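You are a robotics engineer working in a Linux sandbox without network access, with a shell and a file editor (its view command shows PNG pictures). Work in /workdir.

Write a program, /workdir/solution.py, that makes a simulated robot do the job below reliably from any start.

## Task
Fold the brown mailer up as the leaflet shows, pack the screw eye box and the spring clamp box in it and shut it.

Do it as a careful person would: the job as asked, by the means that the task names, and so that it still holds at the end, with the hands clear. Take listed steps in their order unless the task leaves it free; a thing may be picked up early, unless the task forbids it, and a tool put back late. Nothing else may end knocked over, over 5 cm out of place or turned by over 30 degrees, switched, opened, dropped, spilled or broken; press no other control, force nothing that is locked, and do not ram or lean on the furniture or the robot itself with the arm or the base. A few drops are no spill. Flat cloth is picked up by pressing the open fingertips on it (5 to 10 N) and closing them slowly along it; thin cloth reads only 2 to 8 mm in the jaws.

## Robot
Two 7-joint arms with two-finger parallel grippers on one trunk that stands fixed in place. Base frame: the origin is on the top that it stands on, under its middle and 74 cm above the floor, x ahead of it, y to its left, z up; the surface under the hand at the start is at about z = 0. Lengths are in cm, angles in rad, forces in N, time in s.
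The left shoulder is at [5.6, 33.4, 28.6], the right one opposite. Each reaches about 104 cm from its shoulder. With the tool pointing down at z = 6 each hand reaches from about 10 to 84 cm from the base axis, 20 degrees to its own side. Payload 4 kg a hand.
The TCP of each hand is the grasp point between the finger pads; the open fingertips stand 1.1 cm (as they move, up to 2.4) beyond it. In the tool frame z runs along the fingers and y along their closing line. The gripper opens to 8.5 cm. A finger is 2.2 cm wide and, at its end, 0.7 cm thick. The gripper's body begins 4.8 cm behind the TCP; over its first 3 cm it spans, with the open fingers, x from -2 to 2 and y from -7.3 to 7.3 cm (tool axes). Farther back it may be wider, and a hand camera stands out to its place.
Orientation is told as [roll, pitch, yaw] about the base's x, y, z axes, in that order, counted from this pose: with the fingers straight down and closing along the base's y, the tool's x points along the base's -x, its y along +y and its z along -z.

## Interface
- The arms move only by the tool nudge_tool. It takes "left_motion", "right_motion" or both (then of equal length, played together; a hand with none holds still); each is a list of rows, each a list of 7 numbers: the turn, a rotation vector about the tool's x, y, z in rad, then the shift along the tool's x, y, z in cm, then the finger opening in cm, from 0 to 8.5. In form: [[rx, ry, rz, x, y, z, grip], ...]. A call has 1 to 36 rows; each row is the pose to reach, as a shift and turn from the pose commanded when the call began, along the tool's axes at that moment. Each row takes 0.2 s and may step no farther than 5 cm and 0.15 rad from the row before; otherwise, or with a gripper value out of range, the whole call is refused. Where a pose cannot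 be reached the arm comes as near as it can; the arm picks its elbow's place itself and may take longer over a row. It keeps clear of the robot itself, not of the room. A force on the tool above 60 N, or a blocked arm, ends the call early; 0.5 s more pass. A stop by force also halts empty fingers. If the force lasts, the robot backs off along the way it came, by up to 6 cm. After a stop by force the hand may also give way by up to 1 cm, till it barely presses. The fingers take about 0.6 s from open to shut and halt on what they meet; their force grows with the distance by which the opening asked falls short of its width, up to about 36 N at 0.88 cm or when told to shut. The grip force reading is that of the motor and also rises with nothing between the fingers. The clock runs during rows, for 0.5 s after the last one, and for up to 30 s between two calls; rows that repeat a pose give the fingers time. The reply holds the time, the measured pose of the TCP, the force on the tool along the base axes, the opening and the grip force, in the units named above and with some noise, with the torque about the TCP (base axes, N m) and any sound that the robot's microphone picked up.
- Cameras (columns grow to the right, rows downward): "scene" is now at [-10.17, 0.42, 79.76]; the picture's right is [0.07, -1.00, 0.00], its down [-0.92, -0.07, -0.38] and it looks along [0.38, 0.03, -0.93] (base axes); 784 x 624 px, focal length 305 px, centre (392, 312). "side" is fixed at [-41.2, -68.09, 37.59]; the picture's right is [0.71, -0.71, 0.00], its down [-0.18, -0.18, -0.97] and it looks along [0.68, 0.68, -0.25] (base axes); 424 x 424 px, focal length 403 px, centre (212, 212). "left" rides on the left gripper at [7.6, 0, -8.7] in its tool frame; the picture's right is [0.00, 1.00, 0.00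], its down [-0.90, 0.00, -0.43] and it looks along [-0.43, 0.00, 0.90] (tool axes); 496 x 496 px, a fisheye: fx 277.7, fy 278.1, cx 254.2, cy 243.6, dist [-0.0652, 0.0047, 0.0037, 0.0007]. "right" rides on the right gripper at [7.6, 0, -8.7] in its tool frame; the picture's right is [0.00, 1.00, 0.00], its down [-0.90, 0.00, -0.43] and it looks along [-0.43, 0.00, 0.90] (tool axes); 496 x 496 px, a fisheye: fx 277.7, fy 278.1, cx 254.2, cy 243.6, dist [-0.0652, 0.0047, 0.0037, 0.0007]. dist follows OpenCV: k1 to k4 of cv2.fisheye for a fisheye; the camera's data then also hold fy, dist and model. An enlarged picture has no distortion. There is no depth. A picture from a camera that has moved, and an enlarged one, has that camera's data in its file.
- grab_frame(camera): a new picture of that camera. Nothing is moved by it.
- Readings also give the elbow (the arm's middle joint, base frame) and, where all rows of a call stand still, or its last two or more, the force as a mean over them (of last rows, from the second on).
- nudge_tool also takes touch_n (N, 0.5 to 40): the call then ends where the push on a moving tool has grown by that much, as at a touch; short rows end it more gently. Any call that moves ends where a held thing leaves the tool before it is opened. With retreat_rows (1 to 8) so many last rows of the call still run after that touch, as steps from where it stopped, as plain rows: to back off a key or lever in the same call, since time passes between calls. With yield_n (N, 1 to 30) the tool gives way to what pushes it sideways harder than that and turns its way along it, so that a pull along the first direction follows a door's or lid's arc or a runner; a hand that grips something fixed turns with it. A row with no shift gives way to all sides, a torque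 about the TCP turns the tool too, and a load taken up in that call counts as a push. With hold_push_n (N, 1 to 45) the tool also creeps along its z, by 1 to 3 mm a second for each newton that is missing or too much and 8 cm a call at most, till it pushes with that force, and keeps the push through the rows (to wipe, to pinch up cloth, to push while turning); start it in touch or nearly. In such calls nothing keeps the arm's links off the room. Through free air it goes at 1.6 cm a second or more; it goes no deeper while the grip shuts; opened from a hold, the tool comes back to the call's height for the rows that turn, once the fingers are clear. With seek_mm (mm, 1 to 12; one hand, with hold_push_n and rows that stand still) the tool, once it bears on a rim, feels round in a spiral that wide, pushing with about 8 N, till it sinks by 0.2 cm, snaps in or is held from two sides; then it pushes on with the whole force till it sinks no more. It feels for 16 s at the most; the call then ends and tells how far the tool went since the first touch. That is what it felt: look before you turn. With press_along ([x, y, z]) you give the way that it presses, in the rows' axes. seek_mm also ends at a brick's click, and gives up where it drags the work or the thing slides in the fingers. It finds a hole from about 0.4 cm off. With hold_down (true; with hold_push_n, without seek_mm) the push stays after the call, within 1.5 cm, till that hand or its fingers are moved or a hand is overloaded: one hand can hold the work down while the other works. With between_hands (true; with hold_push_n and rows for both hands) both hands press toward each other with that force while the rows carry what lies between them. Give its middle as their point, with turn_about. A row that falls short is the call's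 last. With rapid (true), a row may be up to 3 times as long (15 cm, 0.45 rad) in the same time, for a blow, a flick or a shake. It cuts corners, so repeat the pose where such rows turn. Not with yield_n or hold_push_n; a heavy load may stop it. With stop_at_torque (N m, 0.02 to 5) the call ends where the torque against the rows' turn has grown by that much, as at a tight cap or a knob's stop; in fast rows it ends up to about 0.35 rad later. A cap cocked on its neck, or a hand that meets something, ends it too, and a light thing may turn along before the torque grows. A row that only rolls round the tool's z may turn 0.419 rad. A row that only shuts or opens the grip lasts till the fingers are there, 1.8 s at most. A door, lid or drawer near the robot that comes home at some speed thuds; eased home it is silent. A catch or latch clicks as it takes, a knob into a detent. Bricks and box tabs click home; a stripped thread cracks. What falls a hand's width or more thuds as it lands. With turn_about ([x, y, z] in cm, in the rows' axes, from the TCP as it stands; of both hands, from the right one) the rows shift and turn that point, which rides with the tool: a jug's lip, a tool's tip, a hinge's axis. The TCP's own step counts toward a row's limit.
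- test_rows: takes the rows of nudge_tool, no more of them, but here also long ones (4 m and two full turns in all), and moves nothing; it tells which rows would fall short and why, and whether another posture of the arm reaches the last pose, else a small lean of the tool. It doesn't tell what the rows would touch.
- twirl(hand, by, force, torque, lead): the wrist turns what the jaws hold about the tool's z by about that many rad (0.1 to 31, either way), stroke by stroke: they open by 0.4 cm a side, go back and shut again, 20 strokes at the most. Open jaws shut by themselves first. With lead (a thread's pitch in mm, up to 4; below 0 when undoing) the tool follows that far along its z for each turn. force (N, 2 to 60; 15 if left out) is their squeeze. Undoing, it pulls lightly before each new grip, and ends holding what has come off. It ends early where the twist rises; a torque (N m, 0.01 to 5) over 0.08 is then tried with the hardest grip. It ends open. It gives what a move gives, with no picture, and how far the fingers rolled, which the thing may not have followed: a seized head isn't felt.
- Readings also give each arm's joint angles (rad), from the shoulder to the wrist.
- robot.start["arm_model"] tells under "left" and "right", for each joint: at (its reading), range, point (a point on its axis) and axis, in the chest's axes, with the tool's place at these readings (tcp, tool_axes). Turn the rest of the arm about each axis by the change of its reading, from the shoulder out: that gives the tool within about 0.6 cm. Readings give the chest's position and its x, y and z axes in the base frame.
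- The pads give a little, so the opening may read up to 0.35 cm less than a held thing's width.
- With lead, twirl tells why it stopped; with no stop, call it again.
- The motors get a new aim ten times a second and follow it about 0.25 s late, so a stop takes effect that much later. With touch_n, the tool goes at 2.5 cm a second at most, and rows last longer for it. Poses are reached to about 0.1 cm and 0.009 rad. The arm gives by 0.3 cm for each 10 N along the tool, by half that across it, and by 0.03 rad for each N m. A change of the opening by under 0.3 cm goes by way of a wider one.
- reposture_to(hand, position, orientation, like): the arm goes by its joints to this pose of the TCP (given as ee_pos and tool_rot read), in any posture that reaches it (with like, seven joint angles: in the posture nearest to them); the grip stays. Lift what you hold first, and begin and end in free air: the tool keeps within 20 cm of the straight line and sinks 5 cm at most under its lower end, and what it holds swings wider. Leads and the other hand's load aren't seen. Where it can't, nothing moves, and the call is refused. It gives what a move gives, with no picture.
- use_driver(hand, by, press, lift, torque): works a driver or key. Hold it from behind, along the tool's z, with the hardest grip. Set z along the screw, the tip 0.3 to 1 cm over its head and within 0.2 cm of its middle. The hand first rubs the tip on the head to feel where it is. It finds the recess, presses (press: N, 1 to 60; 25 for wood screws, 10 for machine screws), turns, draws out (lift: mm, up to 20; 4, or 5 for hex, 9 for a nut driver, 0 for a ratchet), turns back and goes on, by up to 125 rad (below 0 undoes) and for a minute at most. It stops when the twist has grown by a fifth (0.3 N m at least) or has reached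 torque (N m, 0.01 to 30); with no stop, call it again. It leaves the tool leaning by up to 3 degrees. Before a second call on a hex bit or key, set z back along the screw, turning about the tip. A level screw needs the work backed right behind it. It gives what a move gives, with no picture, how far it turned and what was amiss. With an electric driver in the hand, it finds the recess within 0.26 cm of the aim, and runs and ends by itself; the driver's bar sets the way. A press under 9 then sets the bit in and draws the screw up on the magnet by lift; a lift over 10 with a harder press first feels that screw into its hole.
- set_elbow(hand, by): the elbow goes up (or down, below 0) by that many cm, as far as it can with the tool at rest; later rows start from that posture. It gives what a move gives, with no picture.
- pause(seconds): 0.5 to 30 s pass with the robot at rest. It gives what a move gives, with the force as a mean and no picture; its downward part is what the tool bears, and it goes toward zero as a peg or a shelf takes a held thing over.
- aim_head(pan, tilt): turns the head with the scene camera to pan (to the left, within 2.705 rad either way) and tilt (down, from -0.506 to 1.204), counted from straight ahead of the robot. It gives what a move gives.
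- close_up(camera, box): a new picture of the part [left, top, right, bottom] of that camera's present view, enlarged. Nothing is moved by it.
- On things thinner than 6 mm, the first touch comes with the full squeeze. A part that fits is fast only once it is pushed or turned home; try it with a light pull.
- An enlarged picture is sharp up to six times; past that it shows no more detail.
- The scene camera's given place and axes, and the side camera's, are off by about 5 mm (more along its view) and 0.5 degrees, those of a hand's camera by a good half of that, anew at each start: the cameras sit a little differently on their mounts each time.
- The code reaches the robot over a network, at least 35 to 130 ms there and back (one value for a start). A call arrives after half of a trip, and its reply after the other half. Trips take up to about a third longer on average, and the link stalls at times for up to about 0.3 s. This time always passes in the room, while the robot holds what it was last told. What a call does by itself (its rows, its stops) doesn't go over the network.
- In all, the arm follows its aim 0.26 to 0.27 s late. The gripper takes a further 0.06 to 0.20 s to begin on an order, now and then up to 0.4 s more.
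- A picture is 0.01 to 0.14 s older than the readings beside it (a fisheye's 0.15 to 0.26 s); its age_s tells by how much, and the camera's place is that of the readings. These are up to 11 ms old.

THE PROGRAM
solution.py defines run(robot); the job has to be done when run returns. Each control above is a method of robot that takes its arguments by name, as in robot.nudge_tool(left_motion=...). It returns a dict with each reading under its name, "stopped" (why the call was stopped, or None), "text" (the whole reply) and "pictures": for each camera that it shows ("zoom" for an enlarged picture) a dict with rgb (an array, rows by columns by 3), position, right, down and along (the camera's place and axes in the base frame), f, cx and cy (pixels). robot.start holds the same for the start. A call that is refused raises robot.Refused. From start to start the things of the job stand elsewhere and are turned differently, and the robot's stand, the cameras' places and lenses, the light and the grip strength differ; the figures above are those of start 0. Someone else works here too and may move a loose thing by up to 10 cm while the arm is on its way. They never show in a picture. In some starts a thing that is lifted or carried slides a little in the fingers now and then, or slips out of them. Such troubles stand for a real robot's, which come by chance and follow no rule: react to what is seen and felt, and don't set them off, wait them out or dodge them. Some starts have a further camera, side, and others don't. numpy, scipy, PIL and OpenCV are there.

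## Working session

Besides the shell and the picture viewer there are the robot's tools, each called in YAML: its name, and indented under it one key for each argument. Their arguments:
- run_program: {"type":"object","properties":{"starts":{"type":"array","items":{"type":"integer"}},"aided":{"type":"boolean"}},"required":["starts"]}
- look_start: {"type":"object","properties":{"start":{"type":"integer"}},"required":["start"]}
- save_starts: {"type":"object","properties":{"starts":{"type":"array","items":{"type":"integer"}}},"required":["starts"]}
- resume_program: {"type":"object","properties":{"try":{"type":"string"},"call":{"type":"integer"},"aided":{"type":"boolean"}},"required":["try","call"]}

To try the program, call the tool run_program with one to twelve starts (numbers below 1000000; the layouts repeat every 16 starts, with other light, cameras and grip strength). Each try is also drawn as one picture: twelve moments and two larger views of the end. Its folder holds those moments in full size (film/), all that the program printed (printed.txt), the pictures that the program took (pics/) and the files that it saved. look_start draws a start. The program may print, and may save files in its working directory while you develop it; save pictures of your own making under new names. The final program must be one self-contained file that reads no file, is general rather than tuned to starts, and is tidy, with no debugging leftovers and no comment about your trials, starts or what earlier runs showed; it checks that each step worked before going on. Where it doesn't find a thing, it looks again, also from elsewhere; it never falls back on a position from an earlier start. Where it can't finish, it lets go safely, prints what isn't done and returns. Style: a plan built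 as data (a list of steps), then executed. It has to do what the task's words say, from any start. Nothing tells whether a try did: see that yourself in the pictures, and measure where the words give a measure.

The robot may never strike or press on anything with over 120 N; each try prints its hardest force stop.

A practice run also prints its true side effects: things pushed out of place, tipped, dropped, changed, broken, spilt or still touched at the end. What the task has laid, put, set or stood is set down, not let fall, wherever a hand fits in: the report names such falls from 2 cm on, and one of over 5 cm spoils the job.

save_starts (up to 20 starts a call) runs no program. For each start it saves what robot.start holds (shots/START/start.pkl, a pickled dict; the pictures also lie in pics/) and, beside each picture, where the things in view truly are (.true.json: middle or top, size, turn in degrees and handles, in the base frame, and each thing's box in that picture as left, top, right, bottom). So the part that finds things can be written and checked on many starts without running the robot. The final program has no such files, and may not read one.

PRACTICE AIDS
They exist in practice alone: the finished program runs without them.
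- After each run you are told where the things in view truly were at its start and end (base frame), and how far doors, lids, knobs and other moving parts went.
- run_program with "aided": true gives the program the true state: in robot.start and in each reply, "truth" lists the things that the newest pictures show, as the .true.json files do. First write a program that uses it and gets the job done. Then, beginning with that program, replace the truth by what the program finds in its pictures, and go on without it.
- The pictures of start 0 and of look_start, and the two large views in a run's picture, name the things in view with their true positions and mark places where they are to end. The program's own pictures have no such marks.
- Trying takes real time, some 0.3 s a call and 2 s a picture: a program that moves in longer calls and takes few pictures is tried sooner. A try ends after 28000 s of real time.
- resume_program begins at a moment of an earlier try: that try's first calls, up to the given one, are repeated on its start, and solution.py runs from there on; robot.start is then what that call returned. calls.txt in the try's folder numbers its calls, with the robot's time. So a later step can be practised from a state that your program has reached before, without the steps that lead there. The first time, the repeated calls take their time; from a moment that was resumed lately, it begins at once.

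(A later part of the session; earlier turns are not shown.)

```bash
cd /workdir && cat src/e_planner.py
```

```text
# ---------------------------------------------------------------- planning

def penalty(slack):
    """The cost of a margin, counted in cells of carrying."""
    return np.where(slack <= -2, np.inf, 40 * np.exp(-np.clip(slack, -2, 20)))


def key_stances(steps):
    """The stances of both hands wherever one of them has moved on noticeably."""
    now = {}
    for _, paths, _ in steps:
        for i in range(max(map(len, paths.values()), default=0)):
            moved = {hand: s for hand, path in paths.items() for s in path[i:i + 1] if hand not in now
                     or norm(s.tip - now[hand].tip) + 20 * abs(s.axes - now[hand].axes).max() > 4}
            if moved:
                now.update(moved)
                yield list(moved), dict(now)


def box_discs(pose):
    return to_world(pose, [(-2.3, 0, 0), (2.3, 0, 0)])


class Planner:
    """Chooses where the mailer lies for each stage, which hand does what, and how it gets there.

    A state is a cell of a grid of poses and a grasp: none, or the work hand and side of a held mailer.
    """
    GRASPS = [None] + list(itertools.product(HANDS, (1, -1)))
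    CELL = vec(2, 2, 10)
    TAKE, LEAVE, START_CARRY, START_DRAG, DRAG, CLEAR_AWAY = 14, 4, 3, 25, 4, 30
    BOX_RADIUS = 4.2

    def __init__(self, room, poses, tasks):
        self.room, self.poses, self.tasks = room, dict(poses), tasks
        self.loose = [task.choices[0]["name"] for task in tasks if task.stage is pack]
        self.low = np.minimum(vec(4, -52, -180), poses[MAILER] // self.CELL * self.CELL) + poses[MAILER] % self.CELL
        high = np.maximum(vec(52, 52, 180), poses[MAILER] + [1, 1, 0])
        axes = [np.arange(*span) for span in zip(self.low, high, self.CELL)]
        self.size = tuple(map(len, axes))
        self.grid = pose_grid(*axes)
        self.solved, self.holding = {}, {}

    def cell(self, poses):
        return np.ravel_multi_index(np.rint((poses - self.low) / self.CELL).astype(int).T, self.size, mode="wrap")

    def arm_cost(self, steps, poses, cost):
        """Adds the cost of the arms' margins in these steps, at each of the poses."""
        slack, twists = np.full((3, len(poses)), 20.0), np.zeros((2, len(poses)))
        alive = np.flatnonzero(cost < np.inf)
        for moved, stances in key_stances(steps):
            if not len(alive):
                break
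            postures = {hand: Posture(hand, placed(s, poses[alive])) for hand, s in stances.items()}
            margins = {}
            for hand in moved:
                row, posture = HANDS.index(hand), postures[hand]
                wound_through = abs(posture.last_joint - twists[row, alive]) > 180
                margins[row], twists[row, alive] = posture.room_slack(self.room) - 99 * wound_through, posture.last_joint
            if len(postures) == 2:
                a, b = postures.values()
                margins[2] = ball_gap(a.limbs, a.limb_radii, b.limbs, b.limb_radii) * 1.5 - 1.5
            for row, margin in margins.items():
                slack[row, alive] = np.minimum(slack[row, alive], margin)
            alive = alive[slack[:, alive].min(0) > -2]
        return cost + penalty(slack).sum(0)

    def card_cost(self, points, supports, cost):
        """Adds the cost of the card's margins: to the room, to the table's edge and to the loose boxes."""
        cost = cost + penalty(self.room.inset(to_world(self.grid, supports)).min(1))
        alive = np.flatnonzero(cost < np.inf)
        world = to_world(self.grid[alive], points)
        low = world[:, points[:, 2] < 2.5]
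        cost[alive] += penalty(self.room.gap(world, card=True).min(1)) - np.minimum(self.room.inset(low).min(1), 0)
        for name in self.loose:
            gap = np.min([norm(low - disc).min(1) for disc in box_discs(self.poses[name])], 0)
            cost[alive] += (gap < self.BOX_RADIUS + 0.5) * self.CLEAR_AWAY / 3
        return cost

    def hold_costs(self, high):
        """For each grasp, the arm's cost of holding the wall and of taking or leaving it."""
        if high not in self.holding:
            on_table = np.where(self.room.inset(self.grid * [1, 1, 0]) > 3, 0, np.inf)
            self.holding[high] = [np.array([self.arm_cost(cast(steps, *grasp), self.grid, on_table)
                                            for grasp in self.GRASPS[1:]])
                                  for steps in ([step("take", hold=wall_grip(high))], take_wall(high, 70))]
        return self.holding[high]

    def best_grip(self, name, hand, leans):
        """The cheapest grip on a loose box where it lies, and its cost."""
        grips = [box_grip(name, lean, end) for lean in leans for end in (0, 180)]
        costs = [self.arm_cost(cast(pick_box(name, grip, 9), hand), self.poses[name][None], vec(lean / 10))[0]
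                 for grip, lean in zip(grips, np.repeat(leans, 2))]
        return min(costs), grips[np.argmin(costs)]

    def fetch_cost(self, hand, name, lean, **_):
        direct = self.best_grip(name, hand, [lean])[0] + penalty(norm(self.grid[:, :2] - self.poses[name][:2]) - 20)
        return direct, self.best_grip(name, hand, range(0, 50, 8))[0] + self.CLEAR_AWAY

    def solve(self, tasks, folds):
        """The cost to finish from every state, the ways to go on, and the costs of moving between states."""
        key = tuple(task.name for task in tasks)
        if not tasks:
            return np.zeros((len(self.GRASPS), len(self.grid))), None, None, None
        if key in self.solved:
            return self.solved[key]
        floor = level(PANELS["floor"].outline, 0)
        lying = self.card_cost(card_points(folds), floor, np.zeros(len(self.grid)))
        value, ways = np.full((len(self.GRASPS), len(self.grid)), np.inf), []
        for task in (task for task in tasks if task.rank == tasks[0].rank):
            for choice, hand in itertools.product(task.choices, HANDS):
                stage = task.stage(folds, **choice)
                steps = cast(stage.steps, hand, choice["side"])
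                holding = cast([step("take", hold=wall_grip(self.is_filled(tasks)))], hand, choice["side"]) * stage.held_before
                cost = self.arm_cost(holding + steps, self.grid, np.where(lying < np.inf, 0, np.inf))
                pressed = [path[0].tip for action, paths, _ in steps if action == "press" for path in paths.values()]
                cost = self.card_cost(stage.sweep, [*floor, *pressed], cost)
                if task.stage is pack:
                    cost += np.minimum(*self.fetch_cost(hand, **choice))
                grasp = self.GRASPS.index((hand, choice["side"]))
                before, after = grasp * stage.held_before, grasp * stage.held_after
                cost += self.solve([other for other in tasks if other is not task], stage.folds)[0][after]
                value[before] = np.minimum(value[before], cost)
                ways.append((cost, before, after, task, choice, hand, stage._replace(steps=steps)))
        hold, regrip = self.hold_costs(self.is_filled(tasks))
        regrip = regrip + (0 if folds and folds.get("lid", 0) < 30 else np.inf)
        toll = lying / 4 + np.vstack([np.full(len(self.grid), np.inf if folds else self.DRAG), 1 + hold / 4])
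        self.solved[key] = self.spread(value, toll, regrip), ways, toll, regrip
        return self.solved[key]

    @staticmethod
    def is_filled(tasks):
        return sum(task.stage is pack for task in tasks) < len(BOXES)

    def spread(self, value, toll, regrip):
        cross = ndimage.generate_binary_structure(3, 1)[None]
        while True:
            beside = ndimage.minimum_filter(np.pad(value.reshape(-1, *self.size), [(0, 0)] * 3 + [(1, 1)], "wrap"),
                                            footprint=cross, mode="nearest")[..., 1:-1]
            better = np.minimum(value, beside.reshape(value.shape) + toll)
            better[0] = np.minimum(better[0], (better[1:] + regrip).min(0) + self.TAKE)
            better[1:] = np.minimum(better[1:], better[0] + regrip + self.LEAVE)
            if (better == value).all():
                return value
            value = better

    def straighten(self, path, toll):
        """Drops the corners of a path of poses where the straight line is no tighter."""
        line = np.linspace(path[0], path[-1], len(path))
        if len(path) < 4 or toll[self.cell(line)].sum() < 1.15 * toll[self.cell(np.array(path))].sum():
            return [path[-1]]
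        corner = 1 + np.argmax(norm((path - line) / self.CELL)[1:-1])
        return self.straighten(path[:corner + 1], toll) + self.straighten(path[corner:], toll)

    def plan(self, folds):
        """The steps that finish the job."""
        tasks, pose, held = self.tasks, self.poses[MAILER], 0
        steps, path, swept, clearing = [], [pose], [], []
        if self.solve(tasks, folds)[0][held, self.cell(pose)] == np.inf:
            raise Trouble("the arms cannot work on the mailer where it lies")
        while tasks:
            value, ways, toll, regrip = self.solve(tasks, folds)
            cell, high = self.cell(pose), self.is_filled(tasks)
            saved = 1e-6 if len(path) > 1 else self.START_CARRY if folds else self.START_DRAG
            moves = [(way[0][cell] - saved, "work", way) for way in ways if way[1] == held]
            moves += [(value[held, self.cell(pose + shift)] + toll[held, cell], "shift", shift)
                      for shift in (*np.diag(self.CELL), *np.diag(-self.CELL))]
            moves += [(value[0, cell] + regrip[held - 1, cell] + self.LEAVE, "regrip", 0)] if held else [
                (value[i + 1, cell] + cost + self.TAKE, "regrip", i + 1) for i, cost in enumerate(regrip[:, cell])]
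            _, kind, detail = min(moves, key=lambda move: move[0])
            swept.append(to_world(pose, card_points(folds)))
            if kind == "shift":
                pose = pose + detail
                path.append(pose)
                continue
            if len(path) > 1:
                steps += self.transport(path, toll[held], self.GRASPS[held], high)
                path = [pose]
            if kind == "regrip":
                new = cast(leave_wall(high) if held else take_wall(high, folds["front"]), *self.GRASPS[held or detail])
                steps += new if held else self.make_way(new, pose) + new
                held = detail
            else:
                _, _, held, task, choice, hand, stage = detail
                new = stage.steps
                if task.stage is pack:
                    clearing += self.clear_away(hand, choice, cell, np.vstack(swept))
                    name = choice["name"]
                    pick = cast(pick_box(name, self.best_grip(name, hand, [choice["lean"]])[1], 4), hand)
                    steps += self.make_way(new, pose, self.world_stances(pick, self.poses[name])) + pick
                steps += new + [step("finish", task=task, folds=stage.folds)]
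                swept.append(to_world(pose, stage.sweep))
                tasks, folds = [other for other in tasks if other is not task], stage.folds
            swept += [Posture(hand, s).balls()[0] for hand, s in self.world_stances(new, pose)]
        return clearing + steps

    @staticmethod
    def world_stances(steps, pose):
        return [(hand, placed(stances[hand], pose)) for moved, stances in key_stances(steps) for hand in moved]

    def make_way(self, steps, pose, more=()):
        """Parks the hand that these steps leave idle."""
        busy = [*more, *self.world_stances(steps, pose)]
        return [step("park", hand=OTHER[busy[0][0]], clear_of=[s for _, s in busy])]

    def transport(self, path, toll, grasp, high):
        corners = self.straighten(path, toll)
        if grasp is None:
            return [step("drag", goal=corner) for corner in corners]
        grips = [placed(mirrored(wall_grip(high), grasp[1]), pose) for pose in path]
        return [step("park", hand=grasp[0], clear_of=grips), step("carry", corners=[path[0], *corners])]

    def clear_away(self, hand, choice, cell, swept):
        """Steps that first set a box aside, if it lies in the mailer's way or cannot be packed from where it is."""
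        name, swept = choice["name"], cKDTree(swept[swept[:, 2] < 4] * [1, 1, 0])
        direct, indirect = self.fetch_cost(hand, **choice)
        if direct[cell] <= indirect and swept.query(box_discs(self.poses[name]))[0].min() > self.BOX_RADIUS:
            return []
        grip, width = self.best_grip(name, hand, range(0, 50, 8))[1], BOXES[name][1]
        pick, spots = cast(pick_box(name, grip, 4), hand), self.grid * [1, 1, 0]
        cost = penalty(self.room.inset(spots) - 5) + penalty(self.room.gap(spots) - 6)
        cost += penalty(swept.query(spots)[0] - 6) + penalty(norm(spots - spots[cell]) - 20)
        cost += norm(spots[:, :2] - self.poses[name][:2]) / 6 + abs(wrap(self.grid[:, 2] - self.poses[name][2])) / 60
        for other in set(self.loose) - {name}:
            cost += penalty(norm(spots[:, :2] - self.poses[other][:2]) - 13)
        cost = self.arm_cost(pick, self.grid, cost)
        cost = np.min([self.arm_cost(cast(pick_box(name, box_grip(name, choice["lean"], end), 9), hand), self.grid, cost)
                       for end in (0, 180)], 0)
        if cost.min() == np.inf:
            raise Trouble(f"there is no free place for the {name}")
        spot = self.grid[cost.argmin()]
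        down = placed(grip, spot)
        put = cast([step("reach", work=above(down, 4), frame=None),
                    step("set_down", work=[above(down, 4), opened(down, width + 2)], frame=None),
                    step("move", work=above(opened(down, width + 2), 6), frame=None)], hand)
        way = self.make_way(put, vec(0, 0, 0), self.world_stances(pick, self.poses[name]))
        self.poses[name] = spot
        return way + pick + put
```

```bash
cd /workdir && cat src/f_motion.py
```

```text
# ---------------------------------------------------------------- moving

def tcp(s):
    return s.tip - s.axes[:, 2] * finger_reach(s.grip)


def turn_between(a, b):
    return Rotation.from_matrix(a.axes.T @ b.axes).as_rotvec(degrees=True)


def blend(a, b, t):
    return Stance(a.tip + (b.tip - a.tip) * t, a.axes @ turn(turn_between(a, b) * t), a.grip + (b.grip - a.grip) * t)


def to_polar(hand, s, twist_near):
    """A stance as the wrist's bearing and distance from the shoulder, the tip's height, the twist and the lean."""
    along = s.axes[:, 2]
    lean = unit(np.cross(along, UP)) * np.degrees(np.arccos(np.clip(-along[2], -1, 1)))
    wrist = (s.tip - along * WRIST_TO_TCP - SHOULDER[hand])[:2]
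    twist = heading((turn(-lean) @ s.axes)[:, 0]) - heading(wrist)
    return vec(heading(wrist), norm(wrist), s.tip[2], twist_near + wrap(twist - twist_near), *lean[:2])


def from_polar(hand, polar, grip):
    bearing, distance, height, twist, lean_x, lean_y = polar.T
    axes = turn(np.stack([lean_x, lean_y, 0 * height], -1)) @ rz(bearing + twist) @ tool(0)
    tip = SHOULDER[hand] + (distance * rz(bearing)[..., 0].T).T + axes[..., 2] * WRIST_TO_TCP
    tip[..., 2] = height
    return Stance(tip, axes, grip)


class Arms:
    """Moves the hands through stances given in the robot's frame."""

    def __init__(self, robot):
        self.robot, self.reply, self.heard = robot, robot.start, ""
        self.aim = {hand: self.measured(hand, np.clip(self.width(hand), 0, 8.5)) for hand in HANDS}

    def width(self, hand):
        return self.reply[hand + "_grip_width"]

    def force(self, hand):
        return vec(*self.reply[hand + "_ft_force"])

    def measured(self, hand, grip):
        axes = Rotation.from_euler("xyz", self.reply[hand + "_tool_rot"]).as_matrix() @ tool(180)
        return stance(self.reply[hand + "_ee_pos"] + axes[:, 2] * finger_reach(grip), axes, grip)

    def balls(self, hand):
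        return Posture(hand, self.aim[hand], vec(*self.reply[hand + "_elbow"])).balls()

    def polar(self, hand):
        last_joint = np.degrees(self.reply[hand + "_joint angles"][6])
        return to_polar(hand, self.aim[hand], last_joint if hand == "right" else -last_joint)

    def settle(self, hand):
        """In free air, takes most of what the hand is off by as a steady error that later moves make up for."""
        now = self.measured(hand, self.aim[hand].grip)
        self.aim[hand] = shifted(now, np.clip(0.4 * (self.aim[hand].tip - now.tip), -0.12, 0.12))

    def wait(self, seconds):
        self.reply = self.robot.pause(seconds=seconds)

    def play(self, paths, pace=4.0, swing=8.0):
        """Goes through the stances, both hands in step, by at most so many cm and degrees a row."""
        rows, last = [], self.aim
        for i in range(max(map(len, paths.values()))):
            goal = {hand: path[min(i, len(path) - 1)] for hand, path in paths.items()}
            count = int(max(max(norm(tcp(s) - tcp(last[hand])) / pace, norm(turn_between(last[hand], s)) / swing,
                                abs(s.grip - last[hand].grip) / 2.6) for hand, s in goal.items())) + 1
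            rows += [{hand: blend(last[hand], s, k / count) for hand, s in goal.items()} for k in range(1, count + 1)]
            last = goal
        while rows:
            twists = [max(abs(turn_between(self.aim[hand], s)[2]) for hand, s in row.items()) for row in rows[:36]]
            count = np.searchsorted(np.maximum.accumulate(twists), 45)
            rows = rows[self.send(rows[:count], rapid=pace > 5 or swing > 8.5):]
            for hand in paths if twists[count - 1] > 10 else ():
                self.raise_elbow(hand)

    def send(self, rows, **options):
        """Gives the number of rows that were played."""
        motions = {hand + "_motion": [
            [*np.radians(turn_between(aim, row[hand])).tolist(), *((tcp(row[hand]) - tcp(aim)) @ aim.axes).tolist(),
             float(np.clip(row[hand].grip, 0, 8.5))] for row in rows] for hand, aim in self.aim.items() if hand in rows[0]}
        self.reply = self.robot.nudge_tool(**motions, **options)
        text = self.reply["text"]
        self.heard += "".join(re.findall("heard: .*", text))
        self.aim.update(rows[-1])
        if not self.reply["stopped"] and "out of reach" not in text:
            return len(rows)
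        stop = re.search(r"stopped in row (\d+)", text)
        played = min(int(stop[1]), len(rows)) if stop else len(rows)
        row, meant = rows[played - 1], {**self.aim, **rows[played - 1]}
        self.aim.update({hand: self.measured(hand, s.grip) for hand, s in (meant if stop else row).items()})
        if "touch_n" in options:
            return played
        if "left the tool" in text:
            self.play({hand: [s] for hand, s in meant.items()}, pace=1)
        elif self.reply["stopped"] or any(norm(self.aim[hand].tip - s.tip) > 1.5 for hand, s in row.items()):
            raise Trouble(f"an arm stopped short ({self.reply['stopped'] or 'out of reach'})")
        return played

    def put_down(self, hand, s):
        """Lowers a load to this stance, or till it touches, and opens the fingers."""
        holding = opened(s, self.aim[hand].grip)
        self.play({hand: [shifted(holding, 2.4 * UP)]}, pace=1.2)
        self.send([{hand: shifted(holding, z * UP)} for z in np.arange(2.2, -0.3, -0.2)], touch_n=6)
        self.play({hand: [opened(self.measured(hand, holding.grip), s.grip)] * 4})

    def press(self, goals, push):
        """Leans on from these stances till each hand pushes with this force."""
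        give, tolerance = 1 / vec(13, 13, 30), vec(1.8, 1.8, 1.2) + vec(0.02, 0.02, 0.08) * norm(push)
        leans = dict.fromkeys(goals, 0.65 * push * give)
        for _ in range(9):
            self.play({hand: [shifted(s, leans[hand])] * 3 for hand, s in goals.items()}, pace=0.7)
            lack = {hand: push + self.force(hand) for hand in goals}
            if all((abs(lack[hand]) < tolerance).all() for hand in goals):
                return
            for hand in goals:
                in_the_air = norm(self.force(hand)) < 1.5
                leans[hand] = leans[hand] + np.clip(lack[hand] * give + 0.12 * in_the_air * unit(push), -0.6, 0.6)
        raise Trouble("a hand found nothing to press on")

    def route(self, hand, goal, room, card, load=0.0):
        """The best of many ways through free air: its least margin beyond that of its ends, and its corners."""
        start, end = self.polar(hand), to_polar(hand, goal, Posture(hand, goal).last_joint)
        routes = []
        for height, distance in itertools.product((8, 15, 25, 33), (None, 27, 44)):
            corners = np.array([start, start, (start + end) / 2, end, end])
            corners[1:4, 2] = np.maximum(corners[1:4, 2], height)
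            corners[2, 1] = distance or corners[2, 1]
            routes.append(corners)
        routes, random = np.array(routes), np.random.default_rng(0)
        for spread in (1, 1, 1, 0.6, 0.6, 0.3, 0.3):
            samples = np.linspace(routes[:, :-1], routes[:, 1:], 10, axis=2)
            posture = Posture(hand, from_polar(hand, samples.reshape(-1, 6), max(goal.grip, self.aim[hand].grip)))
            middles, radii = posture.balls()
            in_room = posture.room_slack(room)
            slack = np.min([in_room, ball_gap(middles, radii, *self.balls(OTHER[hand])) + 1.5,
                            (card.query(middles, distance_upper_bound=14)[0] - radii).min(-1),
                            card.query(posture.stance.tip)[0] - load], 0).reshape(len(routes), -1)
            strides = norm(np.diff(middles.reshape(*slack.shape, -1, 3), axis=1)).max(-1)
            best = ((1 + 8 * np.exp(1.5 - slack[:, 1:] / 1.2)) * strides).sum(1).argmin()
            corners = routes[best]
            if slack[best].min() > min(4, *slack[best, [0, -1]]) - 0.3:
                break
            routes = np.array([corners] * 60)
            routes[1:, 1:4, :4] += random.normal(0, spread * vec(12, 5, 6, 25), (59, 3, 4)) * (random.random((59, 3, 1)) < 0.6)
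            routes[:, 1:4, 2] = np.maximum(routes[:, 1:4, 2], 8)
            routes[:, 1:4, 3] = np.clip(routes[:, 1:4, 3], *sorted((start[3], end[3])))
            routes[:, (1, 3), 3] = start[3], end[3]
        return slack[best].min() - min(slack[best, 0], in_room[-1], 0), corners

    def follow(self, hand, corners, grip, pace):
        """The wrist's twist would draw the elbow aside, so legs that twist go by the joints."""
        self.raise_elbow(hand)
        path = []
        if abs(corners[1] + corners[3] - 2 * corners[2]).max() < 1:
            corners = corners[[0, 1, 3, 4]]
        for i, (a, b) in enumerate(zip(corners, corners[1:])):
            opening = grip if i else self.aim[hand].grip
            if abs(b[3] - a[3]) > 25 or (i == len(corners) - 3 and self.elbow_drift(hand) > 6):
                self.play({hand: path + [from_polar(hand, a, opening)]}, pace, 17)
                for polar in np.linspace(a, b, int(max(abs(b - a) / [70, 18, 18, 400, 14, 14])) + 2)[1:]:
                    self.repose(hand, from_polar(hand, polar, opening))
                path = []
            else:
                size = max(norm(from_polar(hand, b, 0).tip - from_polar(hand, a, 0).tip) / pace, abs(b - a).max() / 17)
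                path += [from_polar(hand, polar, opening) for polar in np.linspace(a, b, int(1.1 * size + 1.99))[1:]]
        self.play({hand: path + [from_polar(hand, corners[-1], grip)]}, pace, 17)
        self.settle(hand)

    def elbow_drift(self, hand):
        return norm(self.reply[hand + "_elbow"] - Posture(hand, self.aim[hand]).elbow)

    def repose(self, hand, s):
        """Goes by the joints to the posture that has the elbow up."""
        posture, sign = Posture(hand, s), 1 if hand == "right" else -1
        bearing = heading(posture.wrist - SHOULDER[hand])
        links = np.diff([SHOULDER[hand], posture.elbow, posture.wrist, s.tip], axis=0) @ rz(bearing)
        upper, fore, last = np.degrees(np.unwrap(np.arctan2(links[:, 0], links[:, 2])))
        joints = np.radians([sign * bearing, upper, 0, fore - upper, 0, last - fore, sign * posture.last_joint])
        self.reply = self.robot.reposture_to(hand=hand, position=tcp(s).tolist(), like=joints.tolist(),
                                             orientation=Rotation.from_matrix(s.axes @ tool(180)).as_euler("xyz").tolist())
        self.aim[hand] = self.measured(hand, s.grip) if self.reply["stopped"] else s
        if self.reply["stopped"]:
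            raise Trouble(f"an arm stopped short ({self.reply['stopped']})")

    def raise_elbow(self, hand):
        if self.elbow_drift(hand) > 7:
            self.reply = self.robot.set_elbow(hand=hand, by=20)
            self.aim[hand] = self.measured(hand, self.aim[hand].grip)
```

```bash
cd /workdir && cat src/g_job.py
```

```text
# ---------------------------------------------------------------- carrying out

# What a hand holds, the grip in that thing's frame, and the pose at which the hand has it.
Hold = namedtuple("Hold", "name grip pose")


class Worker:
    """Keeps track of the things and carries out steps; each action of a step is a method."""
    SETBACKS = 10

    def __init__(self, robot):
        self.robot, self.arms, self.gauge = robot, Arms(robot), Gauge()
        self.tasks, self.folds, self.poses = list(JOB), {}, {None: np.zeros(3)}
        self.room = self.card = None
        self.holds, self.bearing = {}, {}

    def work(self):
        self.survey()
        for setbacks in range(self.SETBACKS):
            try:
                if setbacks:
                    self.stand_clear()
                    self.take_stock()
                for action, paths, options in Planner(self.room, self.poses, self.tasks).plan(self.folds):
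                    getattr(self, action)(paths, **options)
                return
            except (Trouble, self.robot.Refused) as trouble:
                print(f"A setback: {trouble}.")

    # -- looking

    def pictures(self, cameras=CAMERAS):
        return [Picture(camera, self.robot.grab_frame(camera=camera)["pictures"][camera]) for camera in cameras]

    def survey(self):
        pictures = [Picture(camera, self.robot.start["pictures"][camera]) for camera in CAMERAS]
        self.room = Room(pictures[0], [ball for hand in HANDS for ball in zip(*self.arms.balls(hand))])
        self.locate(MAILER, self.all_views(pictures))
        self.room.map_out([to_world(self.poses[MAILER], outline) for outline in self.card.outlines])
        for name in BOXES:
            self.locate(name, self.all_views(pictures))

    def take_stock(self):
        pictures = self.pictures()
        self.locate(MAILER, self.all_views(pictures))
        for task in [task for task in self.tasks if task.stage is pack]:
            self.locate(task.choices[0]["name"], self.all_views(pictures))
            if self.is_inside(task.choices[0]["name"]):
                self.tasks.remove(task)

    def is_inside(self, name):
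        walled = all(("inner", side) in self.folds for side in (1, -1))
        return walled and (abs(to_local(self.poses[MAILER], self.poses[name] * [1, 1, 0])) < [7.5, 4, 1]).all()

    def holder(self, name):
        return next((hand for hand, hold in self.holds.items() if hold.name == name), None)

    def sight(self, shape, pictures):
        """The pose and shape of a thing in these pictures: where it was, or near that, or anywhere."""
        gauge, last, found = self.gauge, self.poses.get(shape.name), None
        if last is not None:
            found = gauge.fit(pictures, shape, last)
            if found and norm((found[0] - last) * [1, 1, 0.2]) > 1:
                found = gauge.fit(pictures, shape, found[0])
            if not found:
                near = gauge.search(pictures, shape, last, 11, 60)
                found = gauge.fit(pictures, shape, near)
                for guess in (last, near) if shape.folds else ():
                    found = found or gauge.fit(pictures, gauge.swing(pictures, shape, guess, CREASES), guess)
        return found or gauge.find(pictures, shape, self.room, 900 if shape.name == MAILER else 40)

    def expected(self, folds):
        return Shape(MAILER, {**folds, "front": 90, "floor": 0} if self.holder(MAILER) else folds)

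    def locate(self, name, views, shape=None):
        """Tries one set of pictures after another."""
        shape = shape or (self.expected(self.folds) if name == MAILER else Shape(name, {}))
        for pictures in views:
            found = self.sight(shape, pictures)
            if found:
                self.poses[name] = found[0]
                self.card = found[1] if name == MAILER else self.card
                return
        raise Trouble(f"the {name} is not to be seen")

    def all_views(self, first):
        yield first
        yield self.pictures()
        for bearing, hand in itertools.product((0, 50, -50, 90, -90), HANDS):
            view = from_polar(hand, vec(bearing, 36, 25, 0, 0, 0), 8.5)
            if hand not in self.holds and self.room.field is not None and Posture(hand, view).room_slack(self.room) > 2:
                if self.travel(hand, view):
                    yield self.pictures()
        for pan in (0.8, -0.8, 0.0):
            self.robot.aim_head(pan=pan, tilt=1.15)
            yield self.pictures()

    def look(self, _, frame=MAILER):
        before = self.poses[frame]
        self.locate(frame, (self.pictures() for _ in range(2)))
        change = self.poses[frame] - before
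        if norm(change[:2]) > 2.5 or abs(wrap(change[2])) > 10:
            raise Trouble(f"the {frame} has moved")

    # -- moving through free air

    def in_world(self, paths, frame):
        """A hand that holds the mailer keeps to the pose at which it took hold."""
        return {hand: [placed(s, self.holds[hand].pose if hand == self.holder(frame) else self.poses[frame]) for s in path]
                for hand, path in paths.items()}

    def route(self, hand, goal):
        card = cKDTree(to_world(self.poses[MAILER], self.card.cloud))
        return self.arms.route(hand, goal, self.room, card, 3 * (hand in self.holds))

    def travel(self, hand, goal):
        margin, corners = self.route(hand, goal)
        if margin < -1:
            return False
        try:
            self.arms.follow(hand, corners, goal.grip, 4.5 if hand in self.holds else 7)
        except self.robot.Refused:
            return False
        return True

    def reach(self, paths, frame=MAILER):
        """The hand with the clearer way goes first; a hand that is in the way is parked."""
        goals = {hand: path[0] for hand, path in self.in_world(paths, frame).items()}
        waiting = sorted(goals, key=lambda hand: -self.route(hand, goals[hand])[0]) if len(goals) > 1 else list(goals)
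        for _ in range(5):
            hand = waiting[0]
            if self.travel(hand, goals[hand]):
                waiting.remove(hand)
            elif OTHER[hand] not in self.holds:
                self.park(None, OTHER[hand], [goals[hand]])
                waiting = sorted(goals, key=lambda other: other != hand)
            if not waiting:
                return self.check_holds()
        raise Trouble("an arm's way is blocked")

    def park(self, _, hand, clear_of):
        """Takes a hand up and out of the way of the other one's next stances."""
        now = self.arms.polar(hand)
        spots = np.array([(bearing, distance, 25, np.clip(now[3], -twist, twist), 0, 0) for twist in (140, 0)
                          for bearing in (now[0], *range(-100, 101, 10)) for distance in (now[1], 22, 28, 36, 46)])
        parked = Posture(hand, from_polar(hand, spots, 4))
        gap = np.min([ball_gap(*parked.balls(), *Posture(OTHER[hand], s).balls())
                      for s in (*clear_of, self.arms.aim[OTHER[hand]])], 0)
        cost = penalty(parked.room_slack(self.room) / 1.5) + penalty(gap / 3) + abs(spots - now)[:, :4] @ [0.05, 0.1, 0, 0.02]
        for spot in spots[np.argsort(cost)[:12:3]]:
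            if self.travel(hand, from_polar(hand, spot, self.arms.aim[hand].grip)):
                return
        raise Trouble("an arm's way is blocked")

    # -- handling

    def move(self, paths, frame=MAILER, pace=4.0, bearing=False):
        """With bearing, the hands keep leaning as they did in the last press."""
        self.arms.play({hand: [shifted(s, self.bearing[hand]) if bearing else s for s in path]
                        for hand, path in self.in_world(paths, frame).items()}, pace)

    def press(self, paths, push, bearing=False):
        goals = {hand: path[0] for hand, path in self.in_world(paths, MAILER).items()}
        self.arms.press({hand: shifted(s, self.bearing[hand]) if bearing else s for hand, s in goals.items()},
                        rz(self.poses[MAILER][2]) @ push)
        self.bearing.update({hand: self.arms.aim[hand].tip - s.tip for hand, s in goals.items()})

    def find_edge(self, paths, push):
        """Presses sideways on an edge of the mailer, and takes the mailer to be where that is felt."""
        self.press(paths, push, bearing=True)
        way = rz(self.poses[MAILER][2]) @ unit(vec(*push[:2], 0))
        for hand, (expected,) in self.in_world(paths, MAILER).items():
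            beyond = way * dot(self.arms.measured(hand, expected.grip).tip - expected.tip, way)
            self.poses[MAILER], self.bearing[hand] = self.poses[MAILER] + beyond, self.bearing[hand] - beyond

    def meet_flap(self, paths, edge, shares):
        """The stances are meant for the flap's edge at this place; each makes up for its share of what that is off by."""
        off = flap_edge(self.card.folds) - edge
        self.move({hand: [shifted(s, off * share) for s, share in zip(path, shares)] for hand, path in paths.items()}, pace=0.6)

    def wait(self, _, seconds):
        self.arms.wait(seconds)

    def feel(self, paths, what):
        least, most = BOXES[what][1] + vec(-0.5, 0.5) if what in BOXES else (0.12, 0.7)
        if not all(least < self.arms.width(hand) < most for hand in paths):
            raise Trouble(f"the {what} is not between the fingers")

    def listen(self, _, sound):
        if sound not in self.arms.heard:
            raise Trouble(f"there was no {sound}")

    def check_holds(self):
        for hand, hold in list(self.holds.items()):
            del self.holds[hand]
            self.feel([hand], hold.name)
            self.holds[hand] = hold

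    def take(self, paths, frame=MAILER):
        self.holds = {hand: Hold(frame, path[0], self.poses[frame]) for hand, path in paths.items()}
        self.check_holds()

    def leave(self, _):
        self.holds = {}

    def set_down(self, paths, frame=MAILER):
        """Sees how a box sits in the fingers, and makes up for that in putting it down."""
        (hand, (over, down)), = self.in_world(paths, frame).items()
        name, grip, _ = self.holds[hand]
        now = self.arms.measured(hand, self.arms.width(hand))
        pose, shape, pictures = pose_of(grip, now), Shape(name, {}, now.tip[2] - grip.tip[2]), self.pictures([hand])
        found = self.gauge.fit(pictures, shape, self.gauge.search(pictures, shape, pose, 4, 10))
        slid = (found[0] - pose) * [1, 1, 0] if found else np.zeros(3)
        self.check_holds()
        if norm(slid) > 1.6:
            raise Trouble(f"the {name} has slid in the fingers")
        self.arms.play({hand: [shifted(over, -slid)]}, pace=1.2)
        self.arms.put_down(hand, shifted(down, -slid))
        self.poses[name], self.holds = pose_of(grip, down), {}

    def see_packed(self, _, name):
        found = self.sight(Shape(name, {}, CARD), self.pictures())
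        self.poses[name] = found[0] if found else self.poses[name]
        if not self.is_inside(name):
            raise Trouble(f"the {name} is not in the mailer")

    def finish(self, _, task, folds):
        """Sees that the creases which the stage was to fold have gone most of their way."""
        ways = {crease: angle - self.folds.get(crease, 0) for crease, angle in folds.items()}
        folded = [crease for crease, way in ways.items() if way > 8 and not (crease == "front" and self.holder(MAILER))]
        shape = self.expected(folds)
        if folded:
            pictures = self.pictures()
            self.locate(MAILER, self.all_views(pictures), self.gauge.swing(pictures, shape, self.poses[MAILER], folded))
            if any(folds[crease] - self.card.folds[crease] > min(20, ways[crease] / 2) for crease in folded):
                raise Trouble(f'"{task.name}" did not take')
        else:
            self.card = shape
        self.tasks.remove(task)
        self.folds, self.arms.heard = folds, ""

    def carry(self, _, corners):
        hand = self.holder(MAILER)
        hold, path = self.holds[hand], []
        grip = Stance(to_local(self.poses[MAILER], self.arms.aim[hand].tip), hold.grip.axes, 0)
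        pose = self.poses[MAILER] * [1, 1, 0] + [0, 0, corners[0][2] + wrap(hold.pose[2] - corners[0][2])]
        for corner in corners[1:]:
            path += [placed(above(grip, hold.grip.tip[2] + 0.2), between)
                     for between in np.linspace(pose, corner, 2 + int(abs(corner[2] - pose[2]) / 7.5))[1:]]
            pose = corner
        path.append(above(path[-1], hold.grip.tip[2]))
        self.arms.play({hand: path}, pace=3)
        self.poses[MAILER] = pose
        self.holds[hand] = hold._replace(pose=pose + (path[-1].tip - placed(hold.grip, pose).tip) * [1, 1, 0])
        self.check_holds()

    def drag(self, _, goal):
        """Slides the flat blank under the fingertips of both hands; it follows them by about half."""
        for _ in range(20):
            pose = self.poses[MAILER]
            lack = vec(*(goal - pose)[:2], wrap(goal[2] - pose[2]))
            size = max(norm(lack[:2]) / 6, abs(lack[2]) / 20)
            if size < 0.17:
                return
            strokes = [pose + np.linspace(0, 2, 7)[:, None] * lack * min(1, most / size) for most in (1, 0.5, 0.25)]
            ways = [(cost + 15 * i, touches, stroke) for i, stroke in enumerate(strokes)
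                    for cost, touches in self.drag_touches(stroke)]
            if not ways:
                raise Trouble("the blank is out of reach of one hand")
            _, touches, stroke = min(ways, key=lambda way: way[0])
            self.reach({hand: [above(s, 4)] for hand, s in touches.items()})
            self.press({hand: [s] for hand, s in touches.items()}, (0, 0, -6))
            self.arms.play({hand: [shifted(placed(s, p), self.bearing[hand]) for p in stroke]
                            + [placed(above(s, 4), stroke[-1])] for hand, s in touches.items()}, pace=2)
            self.poses[MAILER] = stroke[3]
            self.locate(MAILER, self.all_views(self.pictures()))
        raise Trouble("the blank does not slide")

    def drag_touches(self, stroke):
        """The cost of the best two stances, if any, that stay on the card and within reach all through the stroke."""
        def on_card(u, v, _):
            return (abs(u) < 17.6 and abs(v) < 2.6) or (abs(u) < 9.6 and -7.6 < v < 18.1) or (abs(u) < 5 and 0 < v < 23)

        spots = [spot for spot in pose_grid(np.arange(-17.5, 18, 3.5), np.arange(-6, 23, 4), [CARD]) if on_card(*spot)
                 and on_card(*to_local(stroke[3], to_world(stroke[-1], spot[None])[0]))]
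        options = [stance(spot + abs(sin(lean)) * UP, rz(camera) @ tool(0, lean), 4)
                   for spot in spots for camera in range(0, 360, 45) for lean in (0, 12, -12)]
        tips, axes = (np.array([s[part] for s in options]) for part in (0, 1))
        moving = Stance(to_world(stroke[::3], tips), rz(stroke[::3, None, 2]) @ axes, 4)
        costs, balls = [], []
        for hand in HANDS:
            posture = Posture(hand, moving)
            slack = posture.room_slack(self.room).min(0) - 9 * (np.ptp(posture.last_joint, axis=0) > 180)
            costs.append(penalty(slack) + abs(posture.last_joint[0] - self.arms.polar(hand)[3]) / 100 + tips[:, 2])
            balls.append(posture.balls())
        (left, radii), (right, _) = balls
        wrists = norm(left[:, :, None, -7] - right[:, None, :, -7]).min(0)
        total = costs[0][:, None] + costs[1] + penalty(norm(tips[:, None] - tips) / 4 - 3) + penalty(wrists - 15)
        pairs = np.argsort(total, None)[:4000]
        for i, j in zip(*np.unravel_index(pairs[total.flat[pairs] < 200], total.shape)):
            if ball_gap(left[:, i], radii, right[:, j], radii).min() > 2:
                return [(total[i, j], {"left": options[i], "right": options[j]})]
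        return []

    def stand_clear(self):
        """Puts back or lets go of what the hands hold and takes them up."""
        for hand in HANDS:
            now, hold = self.arms.measured(hand, np.clip(self.arms.width(hand), 0, 8.5)), self.holds.get(hand)
            free = opened(now, min(now.grip + 2, 8.5) if now.grip > 0.12 else 0)
            if hold:
                home = placed(hold.grip, hold.pose)
                free = opened(home, free.grip)
                if hold.name == MAILER:
                    self.arms.play({hand: [home]}, pace=1.5)
                else:
                    self.reach({hand: [above(home, 4)]}, None)
                    self.arms.put_down(hand, free)
                del self.holds[hand]
            if free.tip[2] < 22:
                self.arms.play({hand: [free] * 3 + [shifted(free, 2 * UP, draw=5)]}, pace=2)
        for hand in HANDS:
            self.park(None, hand, [])


def run(robot):
    worker = Worker(robot)
    for part in (worker.work, worker.stand_clear):
        try:
            part()
        except (Trouble, robot.Refused) as trouble:
            print(f"Stopped, as {trouble}.")
    print("Not done: " + "; ".join(task.name for task in worker.tasks) if worker.tasks else "The mailer is packed and shut.")
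```

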